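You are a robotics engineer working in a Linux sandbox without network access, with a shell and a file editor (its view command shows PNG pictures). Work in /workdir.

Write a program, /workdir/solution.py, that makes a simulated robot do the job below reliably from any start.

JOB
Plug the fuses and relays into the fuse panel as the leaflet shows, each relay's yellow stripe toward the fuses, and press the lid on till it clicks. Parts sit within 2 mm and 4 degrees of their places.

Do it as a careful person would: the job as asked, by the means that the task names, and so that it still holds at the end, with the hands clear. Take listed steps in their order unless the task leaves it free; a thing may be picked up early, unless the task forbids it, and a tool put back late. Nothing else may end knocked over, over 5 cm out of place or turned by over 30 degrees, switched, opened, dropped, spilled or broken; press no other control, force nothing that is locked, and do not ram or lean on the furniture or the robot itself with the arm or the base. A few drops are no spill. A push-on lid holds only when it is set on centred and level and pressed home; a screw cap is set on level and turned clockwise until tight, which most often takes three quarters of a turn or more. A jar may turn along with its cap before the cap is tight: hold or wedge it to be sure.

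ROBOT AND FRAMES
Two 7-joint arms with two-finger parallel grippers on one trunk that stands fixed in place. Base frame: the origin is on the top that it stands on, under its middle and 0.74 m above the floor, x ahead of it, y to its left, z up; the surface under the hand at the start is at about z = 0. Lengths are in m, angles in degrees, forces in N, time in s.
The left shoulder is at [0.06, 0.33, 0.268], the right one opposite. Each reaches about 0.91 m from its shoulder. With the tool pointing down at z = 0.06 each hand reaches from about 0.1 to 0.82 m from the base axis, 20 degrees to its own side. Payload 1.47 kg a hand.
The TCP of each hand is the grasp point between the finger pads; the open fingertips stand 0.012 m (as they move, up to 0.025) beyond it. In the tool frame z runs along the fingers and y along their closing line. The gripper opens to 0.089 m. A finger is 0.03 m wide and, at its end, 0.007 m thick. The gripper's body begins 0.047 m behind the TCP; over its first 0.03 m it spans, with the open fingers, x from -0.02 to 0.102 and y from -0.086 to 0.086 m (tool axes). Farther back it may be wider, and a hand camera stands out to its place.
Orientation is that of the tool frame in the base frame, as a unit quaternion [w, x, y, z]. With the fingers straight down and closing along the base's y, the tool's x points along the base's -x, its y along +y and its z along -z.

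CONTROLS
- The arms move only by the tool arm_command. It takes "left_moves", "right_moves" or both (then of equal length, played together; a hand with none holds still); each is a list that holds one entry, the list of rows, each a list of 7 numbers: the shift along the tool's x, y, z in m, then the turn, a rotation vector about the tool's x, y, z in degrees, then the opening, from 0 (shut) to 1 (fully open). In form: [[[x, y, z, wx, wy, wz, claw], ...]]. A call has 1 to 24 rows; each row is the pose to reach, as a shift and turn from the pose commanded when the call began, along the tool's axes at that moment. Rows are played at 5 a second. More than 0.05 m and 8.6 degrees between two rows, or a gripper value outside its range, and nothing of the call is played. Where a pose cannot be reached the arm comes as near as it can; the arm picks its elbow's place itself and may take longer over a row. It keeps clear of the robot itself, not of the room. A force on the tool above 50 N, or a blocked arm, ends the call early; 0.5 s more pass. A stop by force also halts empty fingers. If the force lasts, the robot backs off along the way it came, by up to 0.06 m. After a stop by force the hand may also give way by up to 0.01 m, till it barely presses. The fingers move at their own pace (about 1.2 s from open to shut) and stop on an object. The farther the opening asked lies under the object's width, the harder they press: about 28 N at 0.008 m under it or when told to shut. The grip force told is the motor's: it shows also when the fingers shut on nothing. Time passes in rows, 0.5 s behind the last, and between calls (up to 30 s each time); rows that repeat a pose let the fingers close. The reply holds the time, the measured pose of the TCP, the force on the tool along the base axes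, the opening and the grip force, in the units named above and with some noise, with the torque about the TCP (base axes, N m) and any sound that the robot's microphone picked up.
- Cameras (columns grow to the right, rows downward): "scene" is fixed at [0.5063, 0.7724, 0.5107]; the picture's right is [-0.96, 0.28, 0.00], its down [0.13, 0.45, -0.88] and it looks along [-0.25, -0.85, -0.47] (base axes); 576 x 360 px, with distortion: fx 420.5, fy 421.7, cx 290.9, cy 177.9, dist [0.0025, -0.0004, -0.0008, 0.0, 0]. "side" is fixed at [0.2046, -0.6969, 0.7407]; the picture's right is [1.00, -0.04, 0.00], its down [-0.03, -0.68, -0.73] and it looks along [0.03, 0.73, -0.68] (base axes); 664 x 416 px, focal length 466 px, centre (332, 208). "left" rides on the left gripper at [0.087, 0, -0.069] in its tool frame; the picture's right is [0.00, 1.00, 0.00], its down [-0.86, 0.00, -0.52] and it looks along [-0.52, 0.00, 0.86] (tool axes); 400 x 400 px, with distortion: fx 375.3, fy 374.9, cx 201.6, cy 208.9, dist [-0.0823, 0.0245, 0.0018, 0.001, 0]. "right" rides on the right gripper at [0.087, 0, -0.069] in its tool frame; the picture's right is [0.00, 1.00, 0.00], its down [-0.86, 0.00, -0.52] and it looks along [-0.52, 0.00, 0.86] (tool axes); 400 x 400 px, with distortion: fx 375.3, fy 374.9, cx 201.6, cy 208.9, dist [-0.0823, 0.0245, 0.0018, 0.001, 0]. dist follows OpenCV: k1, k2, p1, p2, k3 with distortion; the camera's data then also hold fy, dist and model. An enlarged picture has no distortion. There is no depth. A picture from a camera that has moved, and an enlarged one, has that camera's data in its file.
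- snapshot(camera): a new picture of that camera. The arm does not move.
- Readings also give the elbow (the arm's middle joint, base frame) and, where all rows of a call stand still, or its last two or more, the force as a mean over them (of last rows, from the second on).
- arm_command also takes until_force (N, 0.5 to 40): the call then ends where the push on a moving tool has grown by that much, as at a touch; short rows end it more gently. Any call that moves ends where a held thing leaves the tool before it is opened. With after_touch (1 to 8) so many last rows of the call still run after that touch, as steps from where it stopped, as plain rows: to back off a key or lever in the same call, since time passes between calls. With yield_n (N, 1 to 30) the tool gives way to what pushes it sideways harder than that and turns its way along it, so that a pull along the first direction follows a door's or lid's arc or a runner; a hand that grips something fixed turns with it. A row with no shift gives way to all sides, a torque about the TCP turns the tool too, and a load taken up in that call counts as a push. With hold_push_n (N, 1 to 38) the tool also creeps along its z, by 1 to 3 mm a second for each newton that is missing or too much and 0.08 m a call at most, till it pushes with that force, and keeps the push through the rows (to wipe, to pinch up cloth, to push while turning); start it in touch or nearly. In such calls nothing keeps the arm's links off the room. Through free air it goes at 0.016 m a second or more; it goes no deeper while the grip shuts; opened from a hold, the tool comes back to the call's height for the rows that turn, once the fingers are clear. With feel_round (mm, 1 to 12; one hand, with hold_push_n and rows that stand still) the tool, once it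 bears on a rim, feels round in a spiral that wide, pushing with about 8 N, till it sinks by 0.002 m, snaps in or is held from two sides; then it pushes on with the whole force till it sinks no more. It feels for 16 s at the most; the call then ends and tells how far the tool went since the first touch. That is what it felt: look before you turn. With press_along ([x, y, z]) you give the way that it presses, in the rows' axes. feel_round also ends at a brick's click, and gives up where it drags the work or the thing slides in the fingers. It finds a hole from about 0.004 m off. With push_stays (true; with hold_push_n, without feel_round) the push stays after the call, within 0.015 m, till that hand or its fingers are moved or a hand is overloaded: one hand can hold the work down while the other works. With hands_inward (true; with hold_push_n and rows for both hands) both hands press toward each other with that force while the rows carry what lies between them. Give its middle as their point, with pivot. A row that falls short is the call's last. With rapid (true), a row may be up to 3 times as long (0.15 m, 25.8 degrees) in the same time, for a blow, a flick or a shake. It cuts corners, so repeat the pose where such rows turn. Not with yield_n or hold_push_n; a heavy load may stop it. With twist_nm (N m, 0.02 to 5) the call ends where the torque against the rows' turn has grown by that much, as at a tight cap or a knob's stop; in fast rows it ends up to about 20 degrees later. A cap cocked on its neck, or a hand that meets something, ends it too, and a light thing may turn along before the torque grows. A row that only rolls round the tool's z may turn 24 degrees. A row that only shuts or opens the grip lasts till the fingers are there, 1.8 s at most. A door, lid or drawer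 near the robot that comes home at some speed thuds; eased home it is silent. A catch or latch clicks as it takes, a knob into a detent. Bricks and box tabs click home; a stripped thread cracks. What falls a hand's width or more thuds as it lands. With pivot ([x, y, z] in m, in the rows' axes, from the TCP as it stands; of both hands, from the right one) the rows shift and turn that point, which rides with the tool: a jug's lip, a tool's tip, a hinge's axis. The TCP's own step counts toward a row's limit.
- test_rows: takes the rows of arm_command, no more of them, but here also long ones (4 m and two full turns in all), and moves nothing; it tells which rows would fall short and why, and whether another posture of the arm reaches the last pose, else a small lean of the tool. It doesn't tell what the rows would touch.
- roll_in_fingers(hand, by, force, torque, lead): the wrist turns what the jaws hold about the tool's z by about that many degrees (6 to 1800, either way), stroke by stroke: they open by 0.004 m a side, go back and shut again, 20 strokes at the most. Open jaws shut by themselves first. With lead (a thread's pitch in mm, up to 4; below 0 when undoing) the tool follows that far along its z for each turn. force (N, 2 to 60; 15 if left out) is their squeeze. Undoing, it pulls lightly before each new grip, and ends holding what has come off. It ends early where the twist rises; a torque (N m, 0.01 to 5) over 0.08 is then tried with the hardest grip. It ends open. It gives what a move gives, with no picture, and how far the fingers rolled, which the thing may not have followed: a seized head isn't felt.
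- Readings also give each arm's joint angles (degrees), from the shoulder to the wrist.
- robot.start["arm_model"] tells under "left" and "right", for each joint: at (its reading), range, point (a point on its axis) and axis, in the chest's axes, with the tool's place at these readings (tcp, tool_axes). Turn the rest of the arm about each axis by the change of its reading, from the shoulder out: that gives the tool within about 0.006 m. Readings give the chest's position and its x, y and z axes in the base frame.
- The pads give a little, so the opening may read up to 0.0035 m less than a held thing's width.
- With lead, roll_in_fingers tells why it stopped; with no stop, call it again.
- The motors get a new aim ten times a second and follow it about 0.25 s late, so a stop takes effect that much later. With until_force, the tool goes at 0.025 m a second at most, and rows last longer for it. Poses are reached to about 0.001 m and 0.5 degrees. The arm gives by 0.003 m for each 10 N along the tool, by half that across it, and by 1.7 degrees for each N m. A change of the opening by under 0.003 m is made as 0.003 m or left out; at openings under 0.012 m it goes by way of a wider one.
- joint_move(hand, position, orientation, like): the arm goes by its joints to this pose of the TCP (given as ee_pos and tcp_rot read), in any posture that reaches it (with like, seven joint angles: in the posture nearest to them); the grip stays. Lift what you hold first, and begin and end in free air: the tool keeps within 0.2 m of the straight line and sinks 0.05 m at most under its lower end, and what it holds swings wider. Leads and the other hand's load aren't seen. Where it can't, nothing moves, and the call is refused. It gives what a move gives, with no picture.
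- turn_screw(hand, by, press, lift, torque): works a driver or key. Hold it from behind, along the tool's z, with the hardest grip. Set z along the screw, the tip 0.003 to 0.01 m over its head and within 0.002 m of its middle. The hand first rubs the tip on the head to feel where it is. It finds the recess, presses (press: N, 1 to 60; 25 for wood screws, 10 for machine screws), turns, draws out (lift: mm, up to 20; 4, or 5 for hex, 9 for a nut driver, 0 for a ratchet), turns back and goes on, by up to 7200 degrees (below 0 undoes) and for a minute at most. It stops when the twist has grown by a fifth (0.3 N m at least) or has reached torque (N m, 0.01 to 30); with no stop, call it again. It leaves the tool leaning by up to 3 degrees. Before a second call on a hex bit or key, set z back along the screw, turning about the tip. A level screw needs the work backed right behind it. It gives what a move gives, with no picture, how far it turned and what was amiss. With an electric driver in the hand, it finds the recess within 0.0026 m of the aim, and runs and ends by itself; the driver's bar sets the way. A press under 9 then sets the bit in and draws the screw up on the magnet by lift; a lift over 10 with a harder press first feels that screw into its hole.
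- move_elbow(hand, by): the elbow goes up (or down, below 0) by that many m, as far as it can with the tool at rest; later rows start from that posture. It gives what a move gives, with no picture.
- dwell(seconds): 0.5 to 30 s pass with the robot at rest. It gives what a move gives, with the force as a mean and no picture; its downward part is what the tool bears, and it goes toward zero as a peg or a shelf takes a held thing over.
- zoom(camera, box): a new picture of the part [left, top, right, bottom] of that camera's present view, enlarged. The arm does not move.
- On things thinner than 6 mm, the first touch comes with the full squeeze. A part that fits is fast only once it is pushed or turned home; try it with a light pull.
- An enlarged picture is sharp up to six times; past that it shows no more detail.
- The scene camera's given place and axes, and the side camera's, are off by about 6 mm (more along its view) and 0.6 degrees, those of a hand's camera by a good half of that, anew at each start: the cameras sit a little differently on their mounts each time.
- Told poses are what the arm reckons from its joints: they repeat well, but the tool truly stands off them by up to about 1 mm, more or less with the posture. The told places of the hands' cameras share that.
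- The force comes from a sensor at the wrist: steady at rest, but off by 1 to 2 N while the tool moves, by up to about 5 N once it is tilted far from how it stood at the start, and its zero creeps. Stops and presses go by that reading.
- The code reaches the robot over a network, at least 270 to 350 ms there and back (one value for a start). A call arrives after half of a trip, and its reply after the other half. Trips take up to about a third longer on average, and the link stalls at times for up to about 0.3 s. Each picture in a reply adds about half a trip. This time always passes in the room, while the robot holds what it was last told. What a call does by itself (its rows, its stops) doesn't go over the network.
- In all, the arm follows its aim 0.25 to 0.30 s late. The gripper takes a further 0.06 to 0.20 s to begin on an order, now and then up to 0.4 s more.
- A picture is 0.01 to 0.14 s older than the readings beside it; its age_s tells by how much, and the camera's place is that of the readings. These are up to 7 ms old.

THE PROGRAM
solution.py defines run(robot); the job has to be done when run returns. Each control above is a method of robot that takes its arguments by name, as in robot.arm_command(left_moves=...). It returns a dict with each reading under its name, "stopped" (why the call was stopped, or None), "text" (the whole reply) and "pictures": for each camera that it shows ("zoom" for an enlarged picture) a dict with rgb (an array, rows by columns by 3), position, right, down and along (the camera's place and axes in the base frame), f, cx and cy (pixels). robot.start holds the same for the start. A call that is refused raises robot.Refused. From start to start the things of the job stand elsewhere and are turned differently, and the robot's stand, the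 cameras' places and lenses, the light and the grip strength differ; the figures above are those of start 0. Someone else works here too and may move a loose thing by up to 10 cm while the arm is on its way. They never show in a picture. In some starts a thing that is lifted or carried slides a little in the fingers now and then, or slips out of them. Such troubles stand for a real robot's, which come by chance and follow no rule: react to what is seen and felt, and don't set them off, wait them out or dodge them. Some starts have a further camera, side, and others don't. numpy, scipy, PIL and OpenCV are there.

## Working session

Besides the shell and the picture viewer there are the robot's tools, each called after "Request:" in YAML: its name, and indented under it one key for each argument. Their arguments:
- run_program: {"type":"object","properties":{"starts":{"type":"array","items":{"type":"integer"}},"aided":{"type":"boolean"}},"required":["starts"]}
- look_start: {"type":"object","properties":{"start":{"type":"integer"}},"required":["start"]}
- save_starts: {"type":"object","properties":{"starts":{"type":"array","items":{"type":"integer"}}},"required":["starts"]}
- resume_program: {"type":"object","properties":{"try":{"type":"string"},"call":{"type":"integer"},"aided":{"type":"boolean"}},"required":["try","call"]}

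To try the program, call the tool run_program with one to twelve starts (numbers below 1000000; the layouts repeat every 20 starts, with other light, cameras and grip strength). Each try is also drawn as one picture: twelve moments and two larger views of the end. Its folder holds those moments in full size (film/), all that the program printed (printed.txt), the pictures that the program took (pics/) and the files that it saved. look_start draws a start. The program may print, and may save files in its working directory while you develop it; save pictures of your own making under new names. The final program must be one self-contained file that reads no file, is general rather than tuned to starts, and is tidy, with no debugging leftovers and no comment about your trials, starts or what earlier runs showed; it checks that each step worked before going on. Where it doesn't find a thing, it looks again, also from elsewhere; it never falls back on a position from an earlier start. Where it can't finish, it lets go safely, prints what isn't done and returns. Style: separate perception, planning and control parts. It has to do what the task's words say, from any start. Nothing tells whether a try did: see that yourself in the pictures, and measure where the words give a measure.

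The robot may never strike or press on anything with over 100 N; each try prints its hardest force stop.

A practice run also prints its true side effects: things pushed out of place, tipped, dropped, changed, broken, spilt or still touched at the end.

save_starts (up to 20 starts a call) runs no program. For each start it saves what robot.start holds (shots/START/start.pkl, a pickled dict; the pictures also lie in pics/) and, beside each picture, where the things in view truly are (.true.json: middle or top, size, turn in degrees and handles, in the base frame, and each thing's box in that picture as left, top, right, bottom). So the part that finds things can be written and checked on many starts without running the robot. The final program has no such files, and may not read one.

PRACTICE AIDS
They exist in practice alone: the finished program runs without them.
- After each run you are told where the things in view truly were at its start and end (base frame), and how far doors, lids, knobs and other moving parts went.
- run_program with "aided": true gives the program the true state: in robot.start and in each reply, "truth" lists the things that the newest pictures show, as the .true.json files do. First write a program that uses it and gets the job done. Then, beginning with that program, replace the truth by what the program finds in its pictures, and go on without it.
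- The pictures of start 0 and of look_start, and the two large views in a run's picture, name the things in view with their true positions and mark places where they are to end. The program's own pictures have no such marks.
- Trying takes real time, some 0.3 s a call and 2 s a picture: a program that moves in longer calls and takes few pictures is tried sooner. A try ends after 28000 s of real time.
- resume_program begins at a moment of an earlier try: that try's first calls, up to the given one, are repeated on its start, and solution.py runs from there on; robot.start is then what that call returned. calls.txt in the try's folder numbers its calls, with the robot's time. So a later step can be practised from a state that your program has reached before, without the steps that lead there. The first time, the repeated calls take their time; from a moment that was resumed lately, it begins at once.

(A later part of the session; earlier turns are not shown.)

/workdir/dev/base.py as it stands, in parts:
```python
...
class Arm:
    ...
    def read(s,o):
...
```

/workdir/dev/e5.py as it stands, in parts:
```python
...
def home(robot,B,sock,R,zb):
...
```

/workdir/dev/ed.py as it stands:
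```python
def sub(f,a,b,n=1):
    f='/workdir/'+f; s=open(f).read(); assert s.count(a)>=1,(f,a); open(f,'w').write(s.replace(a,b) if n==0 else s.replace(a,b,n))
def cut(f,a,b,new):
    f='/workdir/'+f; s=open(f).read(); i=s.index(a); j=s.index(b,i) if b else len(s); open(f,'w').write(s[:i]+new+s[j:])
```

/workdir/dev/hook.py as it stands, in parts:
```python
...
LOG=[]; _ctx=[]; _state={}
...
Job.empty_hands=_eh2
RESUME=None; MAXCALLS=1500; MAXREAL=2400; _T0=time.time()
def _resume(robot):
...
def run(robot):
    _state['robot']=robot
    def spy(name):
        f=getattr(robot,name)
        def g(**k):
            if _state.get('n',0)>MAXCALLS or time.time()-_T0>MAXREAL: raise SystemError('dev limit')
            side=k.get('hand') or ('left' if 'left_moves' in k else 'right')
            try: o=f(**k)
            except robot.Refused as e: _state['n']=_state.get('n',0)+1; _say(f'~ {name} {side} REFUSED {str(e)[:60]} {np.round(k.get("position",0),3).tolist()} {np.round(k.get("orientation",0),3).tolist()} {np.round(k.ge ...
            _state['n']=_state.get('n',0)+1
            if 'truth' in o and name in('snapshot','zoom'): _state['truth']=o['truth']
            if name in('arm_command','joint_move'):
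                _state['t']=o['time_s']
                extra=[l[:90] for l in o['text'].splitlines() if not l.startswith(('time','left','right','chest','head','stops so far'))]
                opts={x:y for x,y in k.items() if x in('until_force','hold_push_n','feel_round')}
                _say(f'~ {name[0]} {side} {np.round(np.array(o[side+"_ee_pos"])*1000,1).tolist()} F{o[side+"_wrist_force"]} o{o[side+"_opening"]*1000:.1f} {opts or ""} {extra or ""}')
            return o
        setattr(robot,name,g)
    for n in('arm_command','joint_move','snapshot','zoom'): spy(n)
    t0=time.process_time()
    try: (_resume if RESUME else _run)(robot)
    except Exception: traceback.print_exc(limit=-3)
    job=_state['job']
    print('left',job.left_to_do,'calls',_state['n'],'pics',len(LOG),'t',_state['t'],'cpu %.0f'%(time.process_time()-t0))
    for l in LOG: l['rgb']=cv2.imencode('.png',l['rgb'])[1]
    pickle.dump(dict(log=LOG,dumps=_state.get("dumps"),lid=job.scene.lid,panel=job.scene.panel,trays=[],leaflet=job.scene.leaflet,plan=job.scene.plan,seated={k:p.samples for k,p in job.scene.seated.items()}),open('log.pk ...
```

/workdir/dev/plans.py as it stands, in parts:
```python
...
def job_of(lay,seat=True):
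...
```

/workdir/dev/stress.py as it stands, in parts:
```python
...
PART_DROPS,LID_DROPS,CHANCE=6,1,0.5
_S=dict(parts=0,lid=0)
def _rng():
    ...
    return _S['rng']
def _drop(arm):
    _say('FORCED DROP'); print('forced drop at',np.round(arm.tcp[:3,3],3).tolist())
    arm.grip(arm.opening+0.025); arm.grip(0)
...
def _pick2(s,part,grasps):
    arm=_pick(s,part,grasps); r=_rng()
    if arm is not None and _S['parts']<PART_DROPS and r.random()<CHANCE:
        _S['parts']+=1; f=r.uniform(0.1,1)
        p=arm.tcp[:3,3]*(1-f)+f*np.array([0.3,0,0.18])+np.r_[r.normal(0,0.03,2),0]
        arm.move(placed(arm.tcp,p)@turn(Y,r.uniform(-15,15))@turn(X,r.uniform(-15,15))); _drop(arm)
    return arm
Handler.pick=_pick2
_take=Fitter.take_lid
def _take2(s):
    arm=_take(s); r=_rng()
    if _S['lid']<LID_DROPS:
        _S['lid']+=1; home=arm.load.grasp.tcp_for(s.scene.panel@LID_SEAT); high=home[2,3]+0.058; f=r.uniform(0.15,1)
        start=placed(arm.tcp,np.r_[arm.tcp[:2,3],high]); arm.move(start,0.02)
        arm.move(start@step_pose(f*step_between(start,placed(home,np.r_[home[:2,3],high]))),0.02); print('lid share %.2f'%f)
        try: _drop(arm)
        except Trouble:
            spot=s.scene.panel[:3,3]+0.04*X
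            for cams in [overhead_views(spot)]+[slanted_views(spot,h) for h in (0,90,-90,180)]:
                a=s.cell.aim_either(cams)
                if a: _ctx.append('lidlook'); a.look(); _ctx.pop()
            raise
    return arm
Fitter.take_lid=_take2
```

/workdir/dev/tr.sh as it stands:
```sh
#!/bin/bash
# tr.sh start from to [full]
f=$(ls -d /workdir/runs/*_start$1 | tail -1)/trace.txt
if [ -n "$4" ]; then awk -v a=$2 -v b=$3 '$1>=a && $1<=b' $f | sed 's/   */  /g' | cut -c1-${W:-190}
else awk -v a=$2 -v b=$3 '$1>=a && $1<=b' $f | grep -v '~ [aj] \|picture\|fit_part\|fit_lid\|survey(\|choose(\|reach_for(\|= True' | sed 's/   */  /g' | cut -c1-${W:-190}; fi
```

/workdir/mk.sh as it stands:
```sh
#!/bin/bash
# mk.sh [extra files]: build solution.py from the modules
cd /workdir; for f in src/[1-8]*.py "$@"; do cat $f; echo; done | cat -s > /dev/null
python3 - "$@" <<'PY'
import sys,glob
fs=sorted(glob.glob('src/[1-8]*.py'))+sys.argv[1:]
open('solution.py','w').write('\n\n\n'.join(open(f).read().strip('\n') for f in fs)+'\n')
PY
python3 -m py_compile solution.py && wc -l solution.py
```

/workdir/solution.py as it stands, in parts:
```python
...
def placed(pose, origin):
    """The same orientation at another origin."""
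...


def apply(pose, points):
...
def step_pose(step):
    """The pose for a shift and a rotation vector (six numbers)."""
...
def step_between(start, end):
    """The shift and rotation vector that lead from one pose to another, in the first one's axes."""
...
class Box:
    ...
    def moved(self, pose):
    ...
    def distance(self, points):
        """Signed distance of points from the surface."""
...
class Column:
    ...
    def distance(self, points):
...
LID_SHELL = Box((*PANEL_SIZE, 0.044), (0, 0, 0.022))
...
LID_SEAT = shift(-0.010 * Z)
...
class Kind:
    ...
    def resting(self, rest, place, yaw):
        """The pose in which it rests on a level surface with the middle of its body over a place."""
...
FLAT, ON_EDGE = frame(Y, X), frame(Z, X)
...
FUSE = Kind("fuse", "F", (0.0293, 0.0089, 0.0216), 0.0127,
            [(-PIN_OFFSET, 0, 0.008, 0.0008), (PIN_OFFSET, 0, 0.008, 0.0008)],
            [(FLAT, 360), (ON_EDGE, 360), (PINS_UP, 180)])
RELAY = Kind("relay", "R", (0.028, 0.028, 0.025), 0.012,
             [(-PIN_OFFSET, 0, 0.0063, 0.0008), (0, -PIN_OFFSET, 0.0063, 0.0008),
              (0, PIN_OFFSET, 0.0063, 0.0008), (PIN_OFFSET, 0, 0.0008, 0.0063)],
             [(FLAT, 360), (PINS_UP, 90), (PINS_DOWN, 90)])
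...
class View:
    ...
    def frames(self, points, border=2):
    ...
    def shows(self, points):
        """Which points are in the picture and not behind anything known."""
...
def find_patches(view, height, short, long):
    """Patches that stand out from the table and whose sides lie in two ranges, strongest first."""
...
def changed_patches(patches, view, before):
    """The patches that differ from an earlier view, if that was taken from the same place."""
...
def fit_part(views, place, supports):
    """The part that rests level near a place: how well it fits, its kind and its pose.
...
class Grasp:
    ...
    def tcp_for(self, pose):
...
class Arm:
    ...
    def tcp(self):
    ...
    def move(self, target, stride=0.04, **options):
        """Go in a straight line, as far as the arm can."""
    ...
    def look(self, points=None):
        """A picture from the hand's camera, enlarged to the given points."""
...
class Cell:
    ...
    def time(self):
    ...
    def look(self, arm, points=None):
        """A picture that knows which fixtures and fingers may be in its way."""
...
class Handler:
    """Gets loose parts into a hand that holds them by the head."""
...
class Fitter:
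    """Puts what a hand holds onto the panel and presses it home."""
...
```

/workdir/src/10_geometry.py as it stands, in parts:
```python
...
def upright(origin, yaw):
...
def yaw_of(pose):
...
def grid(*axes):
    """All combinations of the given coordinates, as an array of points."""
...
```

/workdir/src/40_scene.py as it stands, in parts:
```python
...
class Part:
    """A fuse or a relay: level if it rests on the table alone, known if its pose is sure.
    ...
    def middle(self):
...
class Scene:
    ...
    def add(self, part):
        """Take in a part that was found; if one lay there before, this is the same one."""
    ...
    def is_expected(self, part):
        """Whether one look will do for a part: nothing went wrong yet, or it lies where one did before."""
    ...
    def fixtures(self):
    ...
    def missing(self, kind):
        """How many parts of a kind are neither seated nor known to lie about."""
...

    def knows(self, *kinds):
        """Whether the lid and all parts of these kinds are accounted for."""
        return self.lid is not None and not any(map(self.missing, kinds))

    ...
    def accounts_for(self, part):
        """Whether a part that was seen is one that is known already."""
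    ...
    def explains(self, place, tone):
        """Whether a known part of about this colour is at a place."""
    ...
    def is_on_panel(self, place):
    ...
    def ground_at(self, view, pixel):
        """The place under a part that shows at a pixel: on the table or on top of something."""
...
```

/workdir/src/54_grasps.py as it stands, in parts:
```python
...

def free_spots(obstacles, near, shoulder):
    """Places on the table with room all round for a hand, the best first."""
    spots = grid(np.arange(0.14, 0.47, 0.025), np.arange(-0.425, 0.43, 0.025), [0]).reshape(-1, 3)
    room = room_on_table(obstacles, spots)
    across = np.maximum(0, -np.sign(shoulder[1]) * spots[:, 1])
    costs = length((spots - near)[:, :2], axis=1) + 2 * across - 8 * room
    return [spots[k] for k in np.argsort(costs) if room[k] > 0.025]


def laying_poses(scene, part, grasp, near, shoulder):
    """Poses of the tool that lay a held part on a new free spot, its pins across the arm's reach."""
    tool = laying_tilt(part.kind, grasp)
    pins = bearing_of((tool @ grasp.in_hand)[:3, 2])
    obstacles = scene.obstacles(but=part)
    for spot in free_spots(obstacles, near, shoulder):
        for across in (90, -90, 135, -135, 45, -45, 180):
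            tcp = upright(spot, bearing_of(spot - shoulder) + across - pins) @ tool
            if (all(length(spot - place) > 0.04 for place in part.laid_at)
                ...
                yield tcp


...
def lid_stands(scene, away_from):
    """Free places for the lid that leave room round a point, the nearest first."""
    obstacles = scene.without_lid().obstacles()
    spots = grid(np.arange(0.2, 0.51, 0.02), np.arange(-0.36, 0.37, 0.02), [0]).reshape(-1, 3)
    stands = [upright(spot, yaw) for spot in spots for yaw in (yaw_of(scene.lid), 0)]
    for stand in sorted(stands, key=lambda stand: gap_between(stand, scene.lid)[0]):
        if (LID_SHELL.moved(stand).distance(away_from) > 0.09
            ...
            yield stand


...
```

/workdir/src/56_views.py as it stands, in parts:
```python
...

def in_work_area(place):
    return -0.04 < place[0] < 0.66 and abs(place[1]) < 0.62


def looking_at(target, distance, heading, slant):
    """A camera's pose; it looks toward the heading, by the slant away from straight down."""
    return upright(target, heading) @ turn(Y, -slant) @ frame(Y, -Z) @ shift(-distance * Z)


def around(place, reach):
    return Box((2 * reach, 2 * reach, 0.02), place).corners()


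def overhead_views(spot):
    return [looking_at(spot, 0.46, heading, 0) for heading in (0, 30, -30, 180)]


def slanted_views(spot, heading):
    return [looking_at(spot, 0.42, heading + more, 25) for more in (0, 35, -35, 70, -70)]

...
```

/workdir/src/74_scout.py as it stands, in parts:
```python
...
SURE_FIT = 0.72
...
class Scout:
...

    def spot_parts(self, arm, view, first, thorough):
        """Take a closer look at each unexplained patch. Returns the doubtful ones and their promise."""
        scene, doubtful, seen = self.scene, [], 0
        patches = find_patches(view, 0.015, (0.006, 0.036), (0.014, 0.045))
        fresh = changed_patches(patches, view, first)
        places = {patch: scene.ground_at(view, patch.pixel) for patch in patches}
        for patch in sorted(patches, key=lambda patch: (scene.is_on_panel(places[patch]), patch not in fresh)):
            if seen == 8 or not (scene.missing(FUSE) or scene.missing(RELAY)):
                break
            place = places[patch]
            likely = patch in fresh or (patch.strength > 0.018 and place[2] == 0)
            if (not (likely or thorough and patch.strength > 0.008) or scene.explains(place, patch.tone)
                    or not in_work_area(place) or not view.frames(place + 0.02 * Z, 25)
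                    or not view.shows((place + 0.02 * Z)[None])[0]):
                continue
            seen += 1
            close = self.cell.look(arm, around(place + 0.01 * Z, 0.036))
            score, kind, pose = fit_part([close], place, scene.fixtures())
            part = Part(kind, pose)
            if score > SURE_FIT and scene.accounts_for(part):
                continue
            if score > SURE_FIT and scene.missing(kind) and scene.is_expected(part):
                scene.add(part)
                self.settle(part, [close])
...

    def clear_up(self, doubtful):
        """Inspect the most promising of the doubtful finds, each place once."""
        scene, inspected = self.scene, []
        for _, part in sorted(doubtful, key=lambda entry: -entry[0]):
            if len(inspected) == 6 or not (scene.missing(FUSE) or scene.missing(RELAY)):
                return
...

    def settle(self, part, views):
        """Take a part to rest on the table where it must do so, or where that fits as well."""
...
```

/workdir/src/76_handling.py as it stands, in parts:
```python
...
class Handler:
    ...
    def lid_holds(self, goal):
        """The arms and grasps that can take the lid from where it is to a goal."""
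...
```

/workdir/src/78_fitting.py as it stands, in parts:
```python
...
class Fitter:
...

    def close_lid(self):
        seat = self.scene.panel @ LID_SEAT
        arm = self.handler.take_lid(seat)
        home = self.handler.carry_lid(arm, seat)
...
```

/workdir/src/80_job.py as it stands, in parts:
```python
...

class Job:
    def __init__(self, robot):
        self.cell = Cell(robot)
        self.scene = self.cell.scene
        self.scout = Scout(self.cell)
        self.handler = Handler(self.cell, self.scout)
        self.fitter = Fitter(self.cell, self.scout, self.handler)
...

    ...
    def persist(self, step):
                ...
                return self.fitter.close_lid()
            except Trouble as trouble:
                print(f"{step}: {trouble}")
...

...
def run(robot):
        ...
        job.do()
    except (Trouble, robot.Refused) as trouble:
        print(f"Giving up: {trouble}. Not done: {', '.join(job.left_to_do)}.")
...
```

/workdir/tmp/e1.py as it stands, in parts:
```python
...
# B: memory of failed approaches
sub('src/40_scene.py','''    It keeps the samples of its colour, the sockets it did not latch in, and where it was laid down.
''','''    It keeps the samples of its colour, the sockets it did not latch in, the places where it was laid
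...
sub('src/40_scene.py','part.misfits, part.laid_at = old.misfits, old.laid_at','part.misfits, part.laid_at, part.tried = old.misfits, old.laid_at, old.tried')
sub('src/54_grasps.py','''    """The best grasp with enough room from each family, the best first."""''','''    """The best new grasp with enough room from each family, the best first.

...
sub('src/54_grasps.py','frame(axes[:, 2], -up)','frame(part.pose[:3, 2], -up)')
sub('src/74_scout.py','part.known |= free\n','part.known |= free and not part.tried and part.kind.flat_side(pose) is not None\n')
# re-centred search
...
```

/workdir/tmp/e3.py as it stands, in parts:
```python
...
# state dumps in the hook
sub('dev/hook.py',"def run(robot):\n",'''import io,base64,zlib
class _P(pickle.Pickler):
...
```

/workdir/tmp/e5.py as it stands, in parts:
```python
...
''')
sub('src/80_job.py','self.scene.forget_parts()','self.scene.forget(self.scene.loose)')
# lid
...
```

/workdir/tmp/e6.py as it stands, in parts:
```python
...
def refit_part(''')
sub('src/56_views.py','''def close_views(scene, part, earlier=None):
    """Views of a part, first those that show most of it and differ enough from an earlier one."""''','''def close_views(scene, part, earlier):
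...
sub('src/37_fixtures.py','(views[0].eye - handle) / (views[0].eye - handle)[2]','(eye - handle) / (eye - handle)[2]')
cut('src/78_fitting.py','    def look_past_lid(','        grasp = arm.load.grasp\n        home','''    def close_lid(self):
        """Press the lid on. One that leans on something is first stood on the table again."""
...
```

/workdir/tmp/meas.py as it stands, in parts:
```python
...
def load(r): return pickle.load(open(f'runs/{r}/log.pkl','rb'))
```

```bash
cd /workdir && python3 - <<'E'
import sys; sys.path.insert(0,'dev')
from ed import *
f='src/74_scout.py'
cut(f,'    def spot_parts','    def clear_up','''    def spot_parts(self, arm, view, first, thorough):
        """Take a closer look at each unexplained patch. Returns the doubtful finds and their promise."""
        scene, likely, doubtful = self.scene, [], []
        for place, is_fresh in itertools.islice(unexplained_places(scene, view, first, thorough), 8):
            if not scene.lacks_parts():
                break
            close = self.cell.look(arm, around(place + 0.01 * Z, 0.036))
            score, kind, pose = fit_part([close], place, scene.fixtures())
            is_sure = score > SURE_FIT
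            part = Part(kind, pose if is_sure else kind.resting(FLAT, place, 0))
            if is_sure and scene.accounts_for(part):
                continue
            if is_sure and scene.missing(kind) and scene.is_expected(part):
                scene.add(part)
                self.settle(part, [close])
            elif is_sure and scene.missing(kind) and place[2] == 0:
                likely.append((score, part))
            elif score > 0.45 or is_fresh:
                doubtful.append((score + 0.5 * is_fresh - 0.3 * scene.is_on_panel(place), part))
        self.clear_up(likely)
        return doubtful

''')
sub(f,'if len(inspected) == 6 or not (scene.missing(FUSE) or scene.missing(RELAY)):','if len(inspected) == 6 or not scene.lacks_parts():')
sub(f,'"""Inspect the most promising of the doubtful finds, each place once."""','"""Inspect the most promising of some finds, each place once."""')
sub(f,'def clear_up(self, doubtful):','def clear_up(self, finds):')
sub(f,'in sorted(doubtful, key=lambda entry: -entry[0])','in sorted(finds, key=lambda entry: -entry[0])')
sub('src/40_scene.py','''    def knows(''','''    def lacks_parts(self):
        return bool(self.missing(FUSE) or self.missing(RELAY))

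    def knows(''')
s=open('src/40_scene.py').read().rstrip('\n')+'''


def in_work_area(place):
    return -0.04 < place[0] < 0.66 and abs(place[1]) < 0.62


def unexplained_places(scene, view, before, thorough):
    """Places where a view may show an unknown part, and whether it differs there from an earlier view."""
    patches = find_patches(view, 0.015, (0.006, 0.036), (0.014, 0.045))
    fresh = changed_patches(patches, view, before)
    places = {patch: scene.ground_at(view, patch.pixel) for patch in patches}
    for patch in sorted(patches, key=lambda patch: (scene.is_on_panel(places[patch]), patch not in fresh)):
        place, above = places[patch], places[patch] + 0.02 * Z
        stands_out = patch.strength > (0.008 if thorough else 0.018 if place[2] == 0 else np.inf)
        if ((stands_out or patch in fresh) and in_work_area(place) and not scene.explains(place, patch.tone)
                and view.frames(above, 25) and view.shows(above[None])[0]):
            yield place, patch in fresh
'''
open('src/40_scene.py','w').write(s)
cut('src/56_views.py','def in_work_area','def looking_at','')
f='dev/stress.py'
cut(f,'_take=Fitter.take_lid','        try: _drop(arm)','''_take=Handler.take_lid
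def _take2(s,goal):
    arm=_take(s,goal); r=_rng()
    if _S['lid']<LID_DROPS:
        _S['lid']+=1; home=arm.load.grasp.tcp_for(s.scene.panel@LID_SEAT); high=home[2,3]+0.053; f=r.uniform(0.15,1)
        start=placed(arm.tcp,np.r_[arm.tcp[:2,3],high]); arm.move(start,0.02)
        arm.move(start@step_pose(f*step_between(start,placed(home,np.r_[home[:2,3],high]))),0.02); print('lid share %.2f'%f)
''')
cut(f,'        try: _drop(arm)','    return arm\nFitter','        _drop(arm)\n')
sub(f,'Fitter.take_lid=_take2','Handler.take_lid=_take2')
f='dev/hook.py'
sub(f,"for l in LOG: l['rgb']=cv2.imencode('.png',l['rgb'])[1]","for l in LOG: l['rgb']=cv2.imencode('.jpg',l['rgb'],[cv2.IMWRITE_JPEG_QUALITY,97,cv2.IMWRITE_JPEG_SAMPLING_FACTOR,cv2.IMWRITE_JPEG_SAMPLING_FACTOR_444])[1]")
sub(f,'MAXREAL=2400','MAXREAL=3000')
E
cat > dev/hem.py <<'E'
# no poor or fair grasps for parts near the lid until the lid was moved
_sg=shifting_grasps
def shifting_grasps(scene,part):
    hem=part.kind is FUSE and LID_SHELL.moved(scene.lid).distance(part.middle)<0.06 and abs(part.middle[0]-scene.panel[0,3])<0.07
    return [] if hem else _sg(scene,part)
E
./mk.sh dev/hook.py dev/hem.py && python3 -m pyflakes solution.py 2>/dev/null | head
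cat > tmp/t66.py <<'E'
exec(open('/workdir/dev/plans.py').read())
for lay in range(20):
    job,parts=job_of(lay); sc=job.scene; sc.loose=parts
    for s in (1,-1):
        p=apply(sc.panel,(0.05,s*0.13,-0.033)); t=time.time()
        if LID_SHELL.moved(sc.lid).distance(p)>0.07: continue
        st=next((x for x in itertools.islice(lid_stands(sc,p),12) if any(job.handler.lid_holds(x))),None)
        print(lay,s,None if st is None else np.round((st[:2,3]-sc.lid[:2,3])*1e3).tolist(),'%.0fs'%(time.time()-t),end='; ',flush=True)
E
python3 tmp/t66.py
```

```text
2567 solution.py
0 1 [32.0, -45.0] 0s; 0 -1 [32.0, 415.0] 1s; 1 -1 [7.0, 75.0] 0s; 2 1 [-96.0, 296.0] 1s; 3 1 [-0.0, 292.0] 1s; 4 1 [-10.0, 417.0] 1s; 4 -1 [-10.0, 417.0] 1s; 5 1 [3.0, 98.0] 0s; 6 1 [9.0, -284.0] 1s; 6 -1 [29.0, -304.0] 1s; 7 -1 [90.0, 331.0] 1s; 8 1 [-15.0, -290.0] 1s; 8 -1 [5.0, -310.0] 1s; 9 1 [16.0, -68.0] 0s; 9 -1 [16.0, -328.0] 1s; 10 1 [-72.0, 386.0] 1s; 10 -1 [-72.0, 386.0] 1s; 11 1 [60.0, -372.0] 1s; 12 1 [-96.0, 385.0] 1s; 12 -1 [-96.0, 385.0] 1s; 13 -1 [86.0, 354.0] 1s; 14 1 [20.0, -62.0] 0s; 14 -1 [-0.0, 398.0] 1s; 15 1 [162.0, 278.0] 1s; 15 -1 [162.0, 278.0] 1s; 16 1 [-100.0, 320.0] 1s; 17 1 [45.0, 294.0] 1s; 17 -1 [25.0, 34.0] 0s; 18 -1 [-6.0, -311.0] 1s; 19 1 [67.0, -265.0] 1s; 19 -1 [67.0, -265.0] 1s; 
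```

```bash
cd /workdir && python3 - <<'E'
import sys; sys.path.insert(0,'dev')
from ed import *
f='src/54_grasps.py'
cut(f,'def free_spots','    room = room_on_table','''def table_spots(scene):
    """Places on the table round the panel, where things may be put down."""
    spots = grid(np.arange(0.14, 0.5, 0.025), np.arange(-0.425, 0.43, 0.025), [0]).reshape(-1, 3)
    return spots[abs(spots[:, 1] - scene.panel[1, 3]) < 0.4]


def free_spots(spots, obstacles, near, shoulder):
    """Those of some places that have room all round for a hand, the best first."""
''')
sub(f,'for spot in free_spots(obstacles, near, shoulder):','for spot in free_spots(table_spots(scene), obstacles, near, shoulder):')
cut(f,'    spots = grid(np.arange(0.2, 0.51','    for stand in sorted','''    stands = [upright(spot, yaw) for spot in table_spots(scene) for yaw in (yaw_of(scene.lid), 0)]
''')
E
./mk.sh dev/hook.py dev/hem.py && python3 tmp/t66.py | tr ';' '\n' | grep -c None
```

```text
2571 solution.py
3
```

Request:
run_program:
  starts: [3,23,12,5]

```text
start 3: the program ran to its end; ended at 1205 s after 557 calls; force stops 0; side effects: none; picture: runs/021_start3/film.png
truly, at the start (base frame, m): maxi fuse middle [0.146, -0.037, 0.004], turned 126.0 degrees; maxi fuse middle [0.146, 0.161, 0.004], turned -72.0 degrees; maxi fuse middle [0.232, 0.179, 0.004], turned -4.0 degrees; maxi fuse middle [0.333, -0.018, 0.005], turned 59.0 degrees; maxi fuse middle [0.205, -0.255, 0.004], turned -148.0 degrees; maxi fuse middle [0.445, 0.053, 0.004], turned 131.0 degrees; plug-in relay middle [0.408, -0.24, 0.014], turned -25.0 degrees; plug-in relay middle [0.452, -0.315, 0.014], turned 151.0 degrees; plug-in relay middle [0.215, -0.132, 0.014], turned -147.0 degrees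; plug-in relay middle [0.26, -0.498, 0.014], turned 0.0 degrees; fuse panel lid middle [0.44, -0.092, 0.031], turned -95.0 degrees; fuse leaflet middle [0.633, -0.168, 0.133], turned -91.0 degrees
truly, at the end (base frame, m): maxi fuse middle [0.286, -0.103, 0.041], turned -90.0 degrees; maxi fuse middle [0.286, -0.227, 0.041], turned -90.0 degrees; maxi fuse middle [0.286, -0.166, 0.041], turned -90.0 degrees; maxi fuse middle [0.286, -0.073, 0.041], turned -90.0 degrees; maxi fuse middle [0.286, -0.135, 0.041], turned -90.0 degrees; maxi fuse middle [0.286, -0.197, 0.041], turned -90.0 degrees; plug-in relay middle [0.334, -0.127, 0.043], turned -90.0 degrees; plug-in relay middle [0.334, -0.22, 0.043], turned -90.0 degrees; plug-in relay middle [0.334, -0.08, 0.043], turned -90.0 degrees; plug-in relay middle [0.334, -0.173, 0.043], turned -90.0 degrees; fuse panel lid middle [0.31, -0.15, 0.058], turned -90.0 degrees; trailer hub middle [0.29, 0.485, 0.03], turned -90.0 degrees; hub leaflet middle [0.609, 0.65, 0.133], turned -90.0 degrees
left [] calls 557 pics 107 t 1204.4 cpu 85

start 23: the program ran to its end; ended at 1877 s after 791 calls; force stops 0; side effects: none; picture: runs/021_start23/film.png
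truly, at the start (base frame, m): maxi fuse middle [0.146, -0.037, 0.004], turned 126.0 degrees; maxi fuse middle [0.146, 0.161, 0.004], turned -72.0 degrees; maxi fuse middle [0.231, 0.179, 0.004], turned -4.0 degrees; maxi fuse middle [0.333, -0.017, 0.005], turned 59.0 degrees; maxi fuse middle [0.205, -0.255, 0.004], turned -148.0 degrees; maxi fuse middle [0.445, 0.053, 0.004], turned 131.0 degrees; plug-in relay middle [0.408, -0.239, 0.014], turned -25.0 degrees; plug-in relay middle [0.452, -0.315, 0.014], turned 151.0 degrees; plug-in relay middle [0.215, -0.132, 0.014], turned -147.0 degrees; plug-in relay middle [0.261, -0.497, 0.014], turned 0.0 degrees; fuse panel lid middle [0.44, -0.092, 0.031], turned -95.0 degrees; fuse leaflet middle [0.633, -0.168, 0.133], turned -91.0 degrees
truly, at the end (base frame, m): maxi fuse middle [0.286, -0.103, 0.041], turned -90.0 degrees; maxi fuse middle [0.286, -0.227, 0.041], turned -90.0 degrees; maxi fuse middle [0.286, -0.165, 0.041], turned -90.0 degrees; maxi fuse middle [0.286, -0.072, 0.041], turned -90.0 degrees; maxi fuse middle [0.286, -0.134, 0.041], turned -90.0 degrees; maxi fuse middle [0.286, -0.196, 0.041], turned -90.0 degrees; plug-in relay middle [0.334, -0.127, 0.043], turned -90.0 degrees; plug-in relay middle [0.334, -0.22, 0.043], turned -90.0 degrees; plug-in relay middle [0.334, -0.08, 0.043], turned -90.0 degrees; plug-in relay middle [0.334, -0.173, 0.043], turned -90.0 degrees; fuse panel lid middle [0.31, -0.15, 0.058], turned -90.0 degrees; hub leaflet middle [0.608, 0.65, 0.133], turned -90.0 degrees
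F1: the fuse slipped out of the left hand
F2: the fuse was not between the fingers
F6: the fuse slipped out of the left hand
left [] calls 791 pics 213 t 1877.2 cpu 281

start 12: the program ran to its end; ended at 1292 s after 610 calls; force stops 0; side effects: none; picture: runs/021_start12/film.png
truly, at the start (base frame, m): maxi fuse middle [0.433, 0.248, 0.004], turned 126.0 degrees; maxi fuse middle [0.232, 0.241, 0.004], turned 131.0 degrees; maxi fuse middle [0.324, -0.18, 0.008], turned -27.0 degrees; maxi fuse middle [0.413, 0.094, 0.004], turned -74.0 degrees; maxi fuse middle [0.395, 0.167, 0.004], turned 130.0 degrees; maxi fuse middle [0.202, -0.086, 0.004], turned 97.0 degrees; plug-in relay middle [0.422, -0.291, 0.014], turned -89.0 degrees; plug-in relay middle [0.453, -0.193, 0.014], turned -71.0 degrees; plug-in relay middle [0.139, -0.033, 0.014], turned 173.0 degrees; plug-in relay middle [0.2, -0.401, 0.014], turned -144.0 degrees; fuse panel lid middle [0.436, -0.045, 0.031], turned -91.0 degrees; fuse leaflet middle [0.635, -0.068, 0.133], turned -90.0 degrees
truly, at the end (base frame, m): maxi fuse middle [0.286, -0.003, 0.041], turned -90.0 degrees; maxi fuse middle [0.286, -0.127, 0.041], turned -90.0 degrees; maxi fuse middle [0.286, -0.065, 0.041], turned -90.0 degrees; maxi fuse middle [0.286, 0.028, 0.041], turned -90.0 degrees; maxi fuse middle [0.286, -0.034, 0.041], turned -90.0 degrees; maxi fuse middle [0.286, -0.096, 0.041], turned -90.0 degrees; plug-in relay middle [0.334, -0.027, 0.043], turned -90.0 degrees; plug-in relay middle [0.334, -0.12, 0.043], turned -90.0 degrees; plug-in relay middle [0.334, 0.02, 0.043], turned -90.0 degrees; plug-in relay middle [0.334, -0.073, 0.043], turned -90.0 degrees; fuse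 panel lid middle [0.31, -0.05, 0.058], turned -90.0 degrees; trailer hub middle [0.29, 0.585, 0.03], turned -90.0 degrees
left [] calls 610 pics 125 t 1292.3 cpu 128

start 5: the program ran to its end; ended at 1634 s after 697 calls; force stops 0; side effects: none; picture: runs/021_start5/film.png
truly, at the start (base frame, m): maxi fuse middle [0.348, 0.01, 0.004], turned -72.0 degrees; maxi fuse middle [0.278, 0.123, 0.008], turned -1.0 degrees; maxi fuse middle [0.464, 0.06, 0.004], turned -168.0 degrees; maxi fuse middle [0.256, 0.37, 0.004], turned -36.0 degrees; maxi fuse middle [0.454, -0.026, 0.004], turned 4.0 degrees; maxi fuse middle [0.29, -0.122, 0.006], turned 0.0 degrees; plug-in relay middle [0.37, -0.05, 0.014], turned 54.0 degrees; plug-in relay middle [0.164, 0.065, 0.014], turned -82.0 degrees; plug-in relay middle [0.379, -0.249, 0.014], turned -74.0 degrees; plug-in relay middle [0.162, -0.078, 0.014], turned 170.0 degrees; fuse panel lid middle [0.417, 0.222, 0.031], turned -87.0 degrees; fuse leaflet middle [0.599, 0.024, 0.133], turned -89.0 degrees
truly, at the end (base frame, m): maxi fuse middle [0.236, 0.047, 0.041], turned -90.0 degrees; maxi fuse middle [0.236, -0.077, 0.041], turned -90.0 degrees; maxi fuse middle [0.236, -0.015, 0.041], turned -90.0 degrees; maxi fuse middle [0.236, 0.078, 0.041], turned -90.0 degrees; maxi fuse middle [0.236, 0.016, 0.041], turned 90.0 degrees; maxi fuse middle [0.236, -0.046, 0.041], turned 90.0 degrees; plug-in relay middle [0.284, 0.023, 0.043], turned -90.0 degrees; plug-in relay middle [0.284, -0.07, 0.043], turned -90.0 degrees; plug-in relay middle [0.284, 0.07, 0.043], turned -90.0 degrees; plug-in relay middle [0.284, -0.023, 0.043], turned -90.0 degrees; fuse panel lid middle [0.26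, 0.0, 0.058], turned -90.0 degrees; trailer hub middle [0.24, 0.635, 0.03], turned -90.0 degrees
R4: the relay has slid too far for handing over
F5: a fuse is not where it was seen
F6: the fuse slipped out of the left hand
left [] calls 697 pics 170 t 1633.7 cpu 287
```

```bash
cd /workdir && for s in 3 23; do echo == $s; grep -n "clear_lid_from\|stand_lid\|take_lid\| push(\|!! fetch\|persist(F\|lay_down\|hand_over(" runs/021_start$s/trace.txt | sed 's/^[0-9]*://; s/   */ /g' | awk '/persist\(F1/{f=1} f' | head -14| cut -c1-110; done; echo; for s in 23 5; do grep "recover()\| pick(.*G(" runs/021_start$s/trace.txt | awk '/recover/{r=$1;next} r{print "recovery calls",$1-r; r=0}'; done
```

```text
== 3
 232 493.7 persist(F1)
 239 510.6 push(fuse@[337, -13, 5], [0.04,0.07], [0,-30,30])
 239 510.6 clear_lid_from(fuse@[337, -13, 5])
 239 510.6 take_lid(P[465.0, -175.0, 0.0][0.0, 0.0, 0.0])
 246 526.9 stand_lid(right)
 255 547.8 push(fuse@[337, -13, 5], [0.04,0.07], [0,-30,30])
 277 610.9 hand_over(right)
 300 657.8 persist(F2)
 311 681.6 lay_down(right)
 332 732.4 hand_over(right)
 356 785.0 persist(F3)
 367 809.1 lay_down(right)
 389 861.5 hand_over(left)
 413 906.0 persist(F4)
== 23
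 242 552.6 persist(F1)
 249 570.7 push(fuse@[337, -13, 5], [0.04,0.07], [0,-30,30])
 249 570.7 clear_lid_from(fuse@[337, -13, 5])
 249 570.7 take_lid(P[465.0, -175.0, 0.0][0.0, 0.0, 0.0])
 256 586.2 stand_lid(right)
 265 607.0 push(fuse@[337, -13, 5], [0.04,0.07], [0,-30,30])
 287 664.9 hand_over(right)
 350 809.6 hand_over(left)
 373 856.9 persist(F2)
 384 878.0 !! fetch: the fuse was not between the fingers
 414 953.5 push(fuse@[82, 21, 5], [0.04,0.07], [0,-30,30])
 430 1007.4 push(fuse@[69, 77, 5], [0.04,0.07], [0,-30,30])
 446 1066.6 push(fuse@[73, 53, 5], [0.04,0.07], [0,-30,30])
 462 1121.9 push(fuse@[102, 9, 5], [0.04,0.07], [0,-30,30])

recovery calls 41
recovery calls 115
recovery calls 31
recovery calls 54
recovery calls 62
recovery calls 13
```

```bash
cd /workdir && W=130 dev/tr.sh 23 384 560 | grep "push(\|come_down\|pick(.*\[[^]]\+\])\|lay_down\|hand_over(\|!!" | head -30;  W=170 dev/tr.sh 23 414 426 full | grep "~ a" | head
```

```text
 384  878.0  !! pick: the fuse was not between the fingers
 384  878.0  !! make_room: the fuse was not between the fingers
 384  878.0  !! fetch: the fuse was not between the fingers
 414  953.5  push(fuse@[82, 21, 5], [0.04,0.07], [0,-30,30])
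 418  977.4  come_down(left, P[86.9, -6.8, 30.2][173.7, 0.8, -46.5])
 430 1007.4  push(fuse@[69, 77, 5], [0.04,0.07], [0,-30,30])
 434 1035.7  come_down(left, P[70.9, 114.5, 30.5][19.5, -148.9, 5.2])
 446 1066.6  push(fuse@[73, 53, 5], [0.04,0.07], [0,-30,30])
 450 1091.3  come_down(left, P[60.3, 84.5, 30.3][161.4, 42.7, -43.2])
 462 1121.9  push(fuse@[102, 9, 5], [0.04,0.07], [0,-30,30])
 466 1149.1  come_down(left, P[85.0, 39.3, 30.3][151.1, 62.9, -40.5])
 499 1252.3  pick(fuse@[119, -32, 5], [G(c3.1 w34 o46)])
 504 1265.6  come_down(right, P[121.6, -25.9, 28.7][-166.9, 50.3, 21.9])
 508 1275.5  lay_down(right)
 520 1303.0  pick(fuse@[164, -53, 4], [G(c0.3 w29 o42)])
 524 1310.5  come_down(right, P[179.6, -58.5, 26.0][176.8, -33.9, 0.1])
 528 1320.1  hand_over(right)
 552 1369.2  pick(fuse@[200, -260, 4], [G(c0.3 w29 o42)])
 552 1369.2  pick(fuse@[200, -260, 4], [16])
 558 1382.8  come_down(right, P[206.3, -255.5, 29.2][45.2, -159.2, 6.0])
 415  971.1  ~ a left [220.8, 101.6, 353.8] F[0.4, -0.7, 0.8] o0.0  
 417  977.4  ~ a left [126.9, -6.4, 95.1] F[-0.3, -0.7, 0.4] o0.0  
 419  979.3  ~ a left [112.6, -5.9, 74.0] F[0.0, -1.0, 0.4] o0.0  
 420  982.9  ~ a left [87.3, -6.8, 29.4] F[-0.2, -1.0, 0.3] o0.0 {'until_force': 5} 
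 421  987.4  ~ a left [87.4, 62.9, 29.4] F[0.1, -0.8, 0.1] o0.0 {'until_force': 9} 
 422  988.5  ~ a left [87.2, 59.6, 29.3] F[0.1, -0.8, 0.0] o0.0  
 423  990.5  ~ a left [173.5, 60.9, 179.8] F[-0.3, -0.8, 0.5] o0.0  
 424  992.8  ~ a left [173.4, 60.6, 179.5] F[-0.2, -0.9, 0.4] o88.3  
```

```bash
cd /workdir && ./mk.sh && awk 'length>120{print FILENAME": "FNR": "length}' src/*.py; python3 - <<'E'
import ast,re,collections
s=open('/workdir/solution.py').read(); t=ast.parse(s)
names=set()
for n in ast.walk(t):
    if isinstance(n,(ast.FunctionDef,ast.ClassDef)): names.add(n.name)
for n in t.body:
    if isinstance(n,ast.Assign):
        for x in n.targets:
            for y in ast.walk(x):
                if isinstance(y,ast.Name): names.add(y.id)
for n in ast.walk(t):
    if isinstance(n,ast.Attribute) and isinstance(n.ctx,ast.Store): names.add(n.attr)
print('once:',[n for n in names if len(re.findall(r'\b'+n+r'\b',s))<2])
# unused locals/args, undefined globals
import builtins,symtable
G={x.get_name() for x in symtable.symtable(s,'s','exec').get_symbols() if x.is_assigned() or x.is_imported() or x.is_namespace()}|set(dir(builtins))
def walk(st):
    for c in st.get_children():
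        for y in c.get_symbols():
            if y.is_global() and y.get_name() not in G: print('undefined',y.get_name(),c.get_name())
        walk(c)
walk(symtable.symtable(s,'s','exec'))
for f in ast.walk(t):
    if isinstance(f,ast.FunctionDef):
        loads={n.id for n in ast.walk(f) if isinstance(n,ast.Name) and isinstance(n.ctx,ast.Load)}
        st={n.id for n in ast.walk(f) if isinstance(n,ast.Name) and isinstance(n.ctx,ast.Store)}|{a.arg for a in f.args.args}
        u=st-loads-{'_','self'}
        if u: print('unused',f.name,u)
E
grep -n -i "trial\|start [0-9]\|earlier run\|debug\|TODO" solution.py
```

```text
2463 solution.py
once: ['run']
```

```bash
cd /workdir && python3 - <<'E'
import sys; sys.path.insert(0,'dev')
from ed import *
f='src/80_job.py'
sub(f,'''class Job:
    def __init__(self, robot):
''','''class Job:
    """Plugs in the relays, then the fuses, and closes the lid."""

    def __init__(self, robot):
        self.troubles = (Trouble, robot.Refused)
''')
sub(f,'except Trouble as trouble:','except self.troubles as trouble:',0)
sub(f,'except (Trouble, robot.Refused) as trouble:','except job.troubles as trouble:')
sub('src/78_fitting.py','''    def close_lid(self):
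''','''    def close_lid(self):
        """Set the lid on the panel and press it until it clicks."""
''')
E
./mk.sh dev/hook.py; rm -rf tmp/src_v4; cp -r src tmp/src_v4
```

```text
2568 solution.py
```

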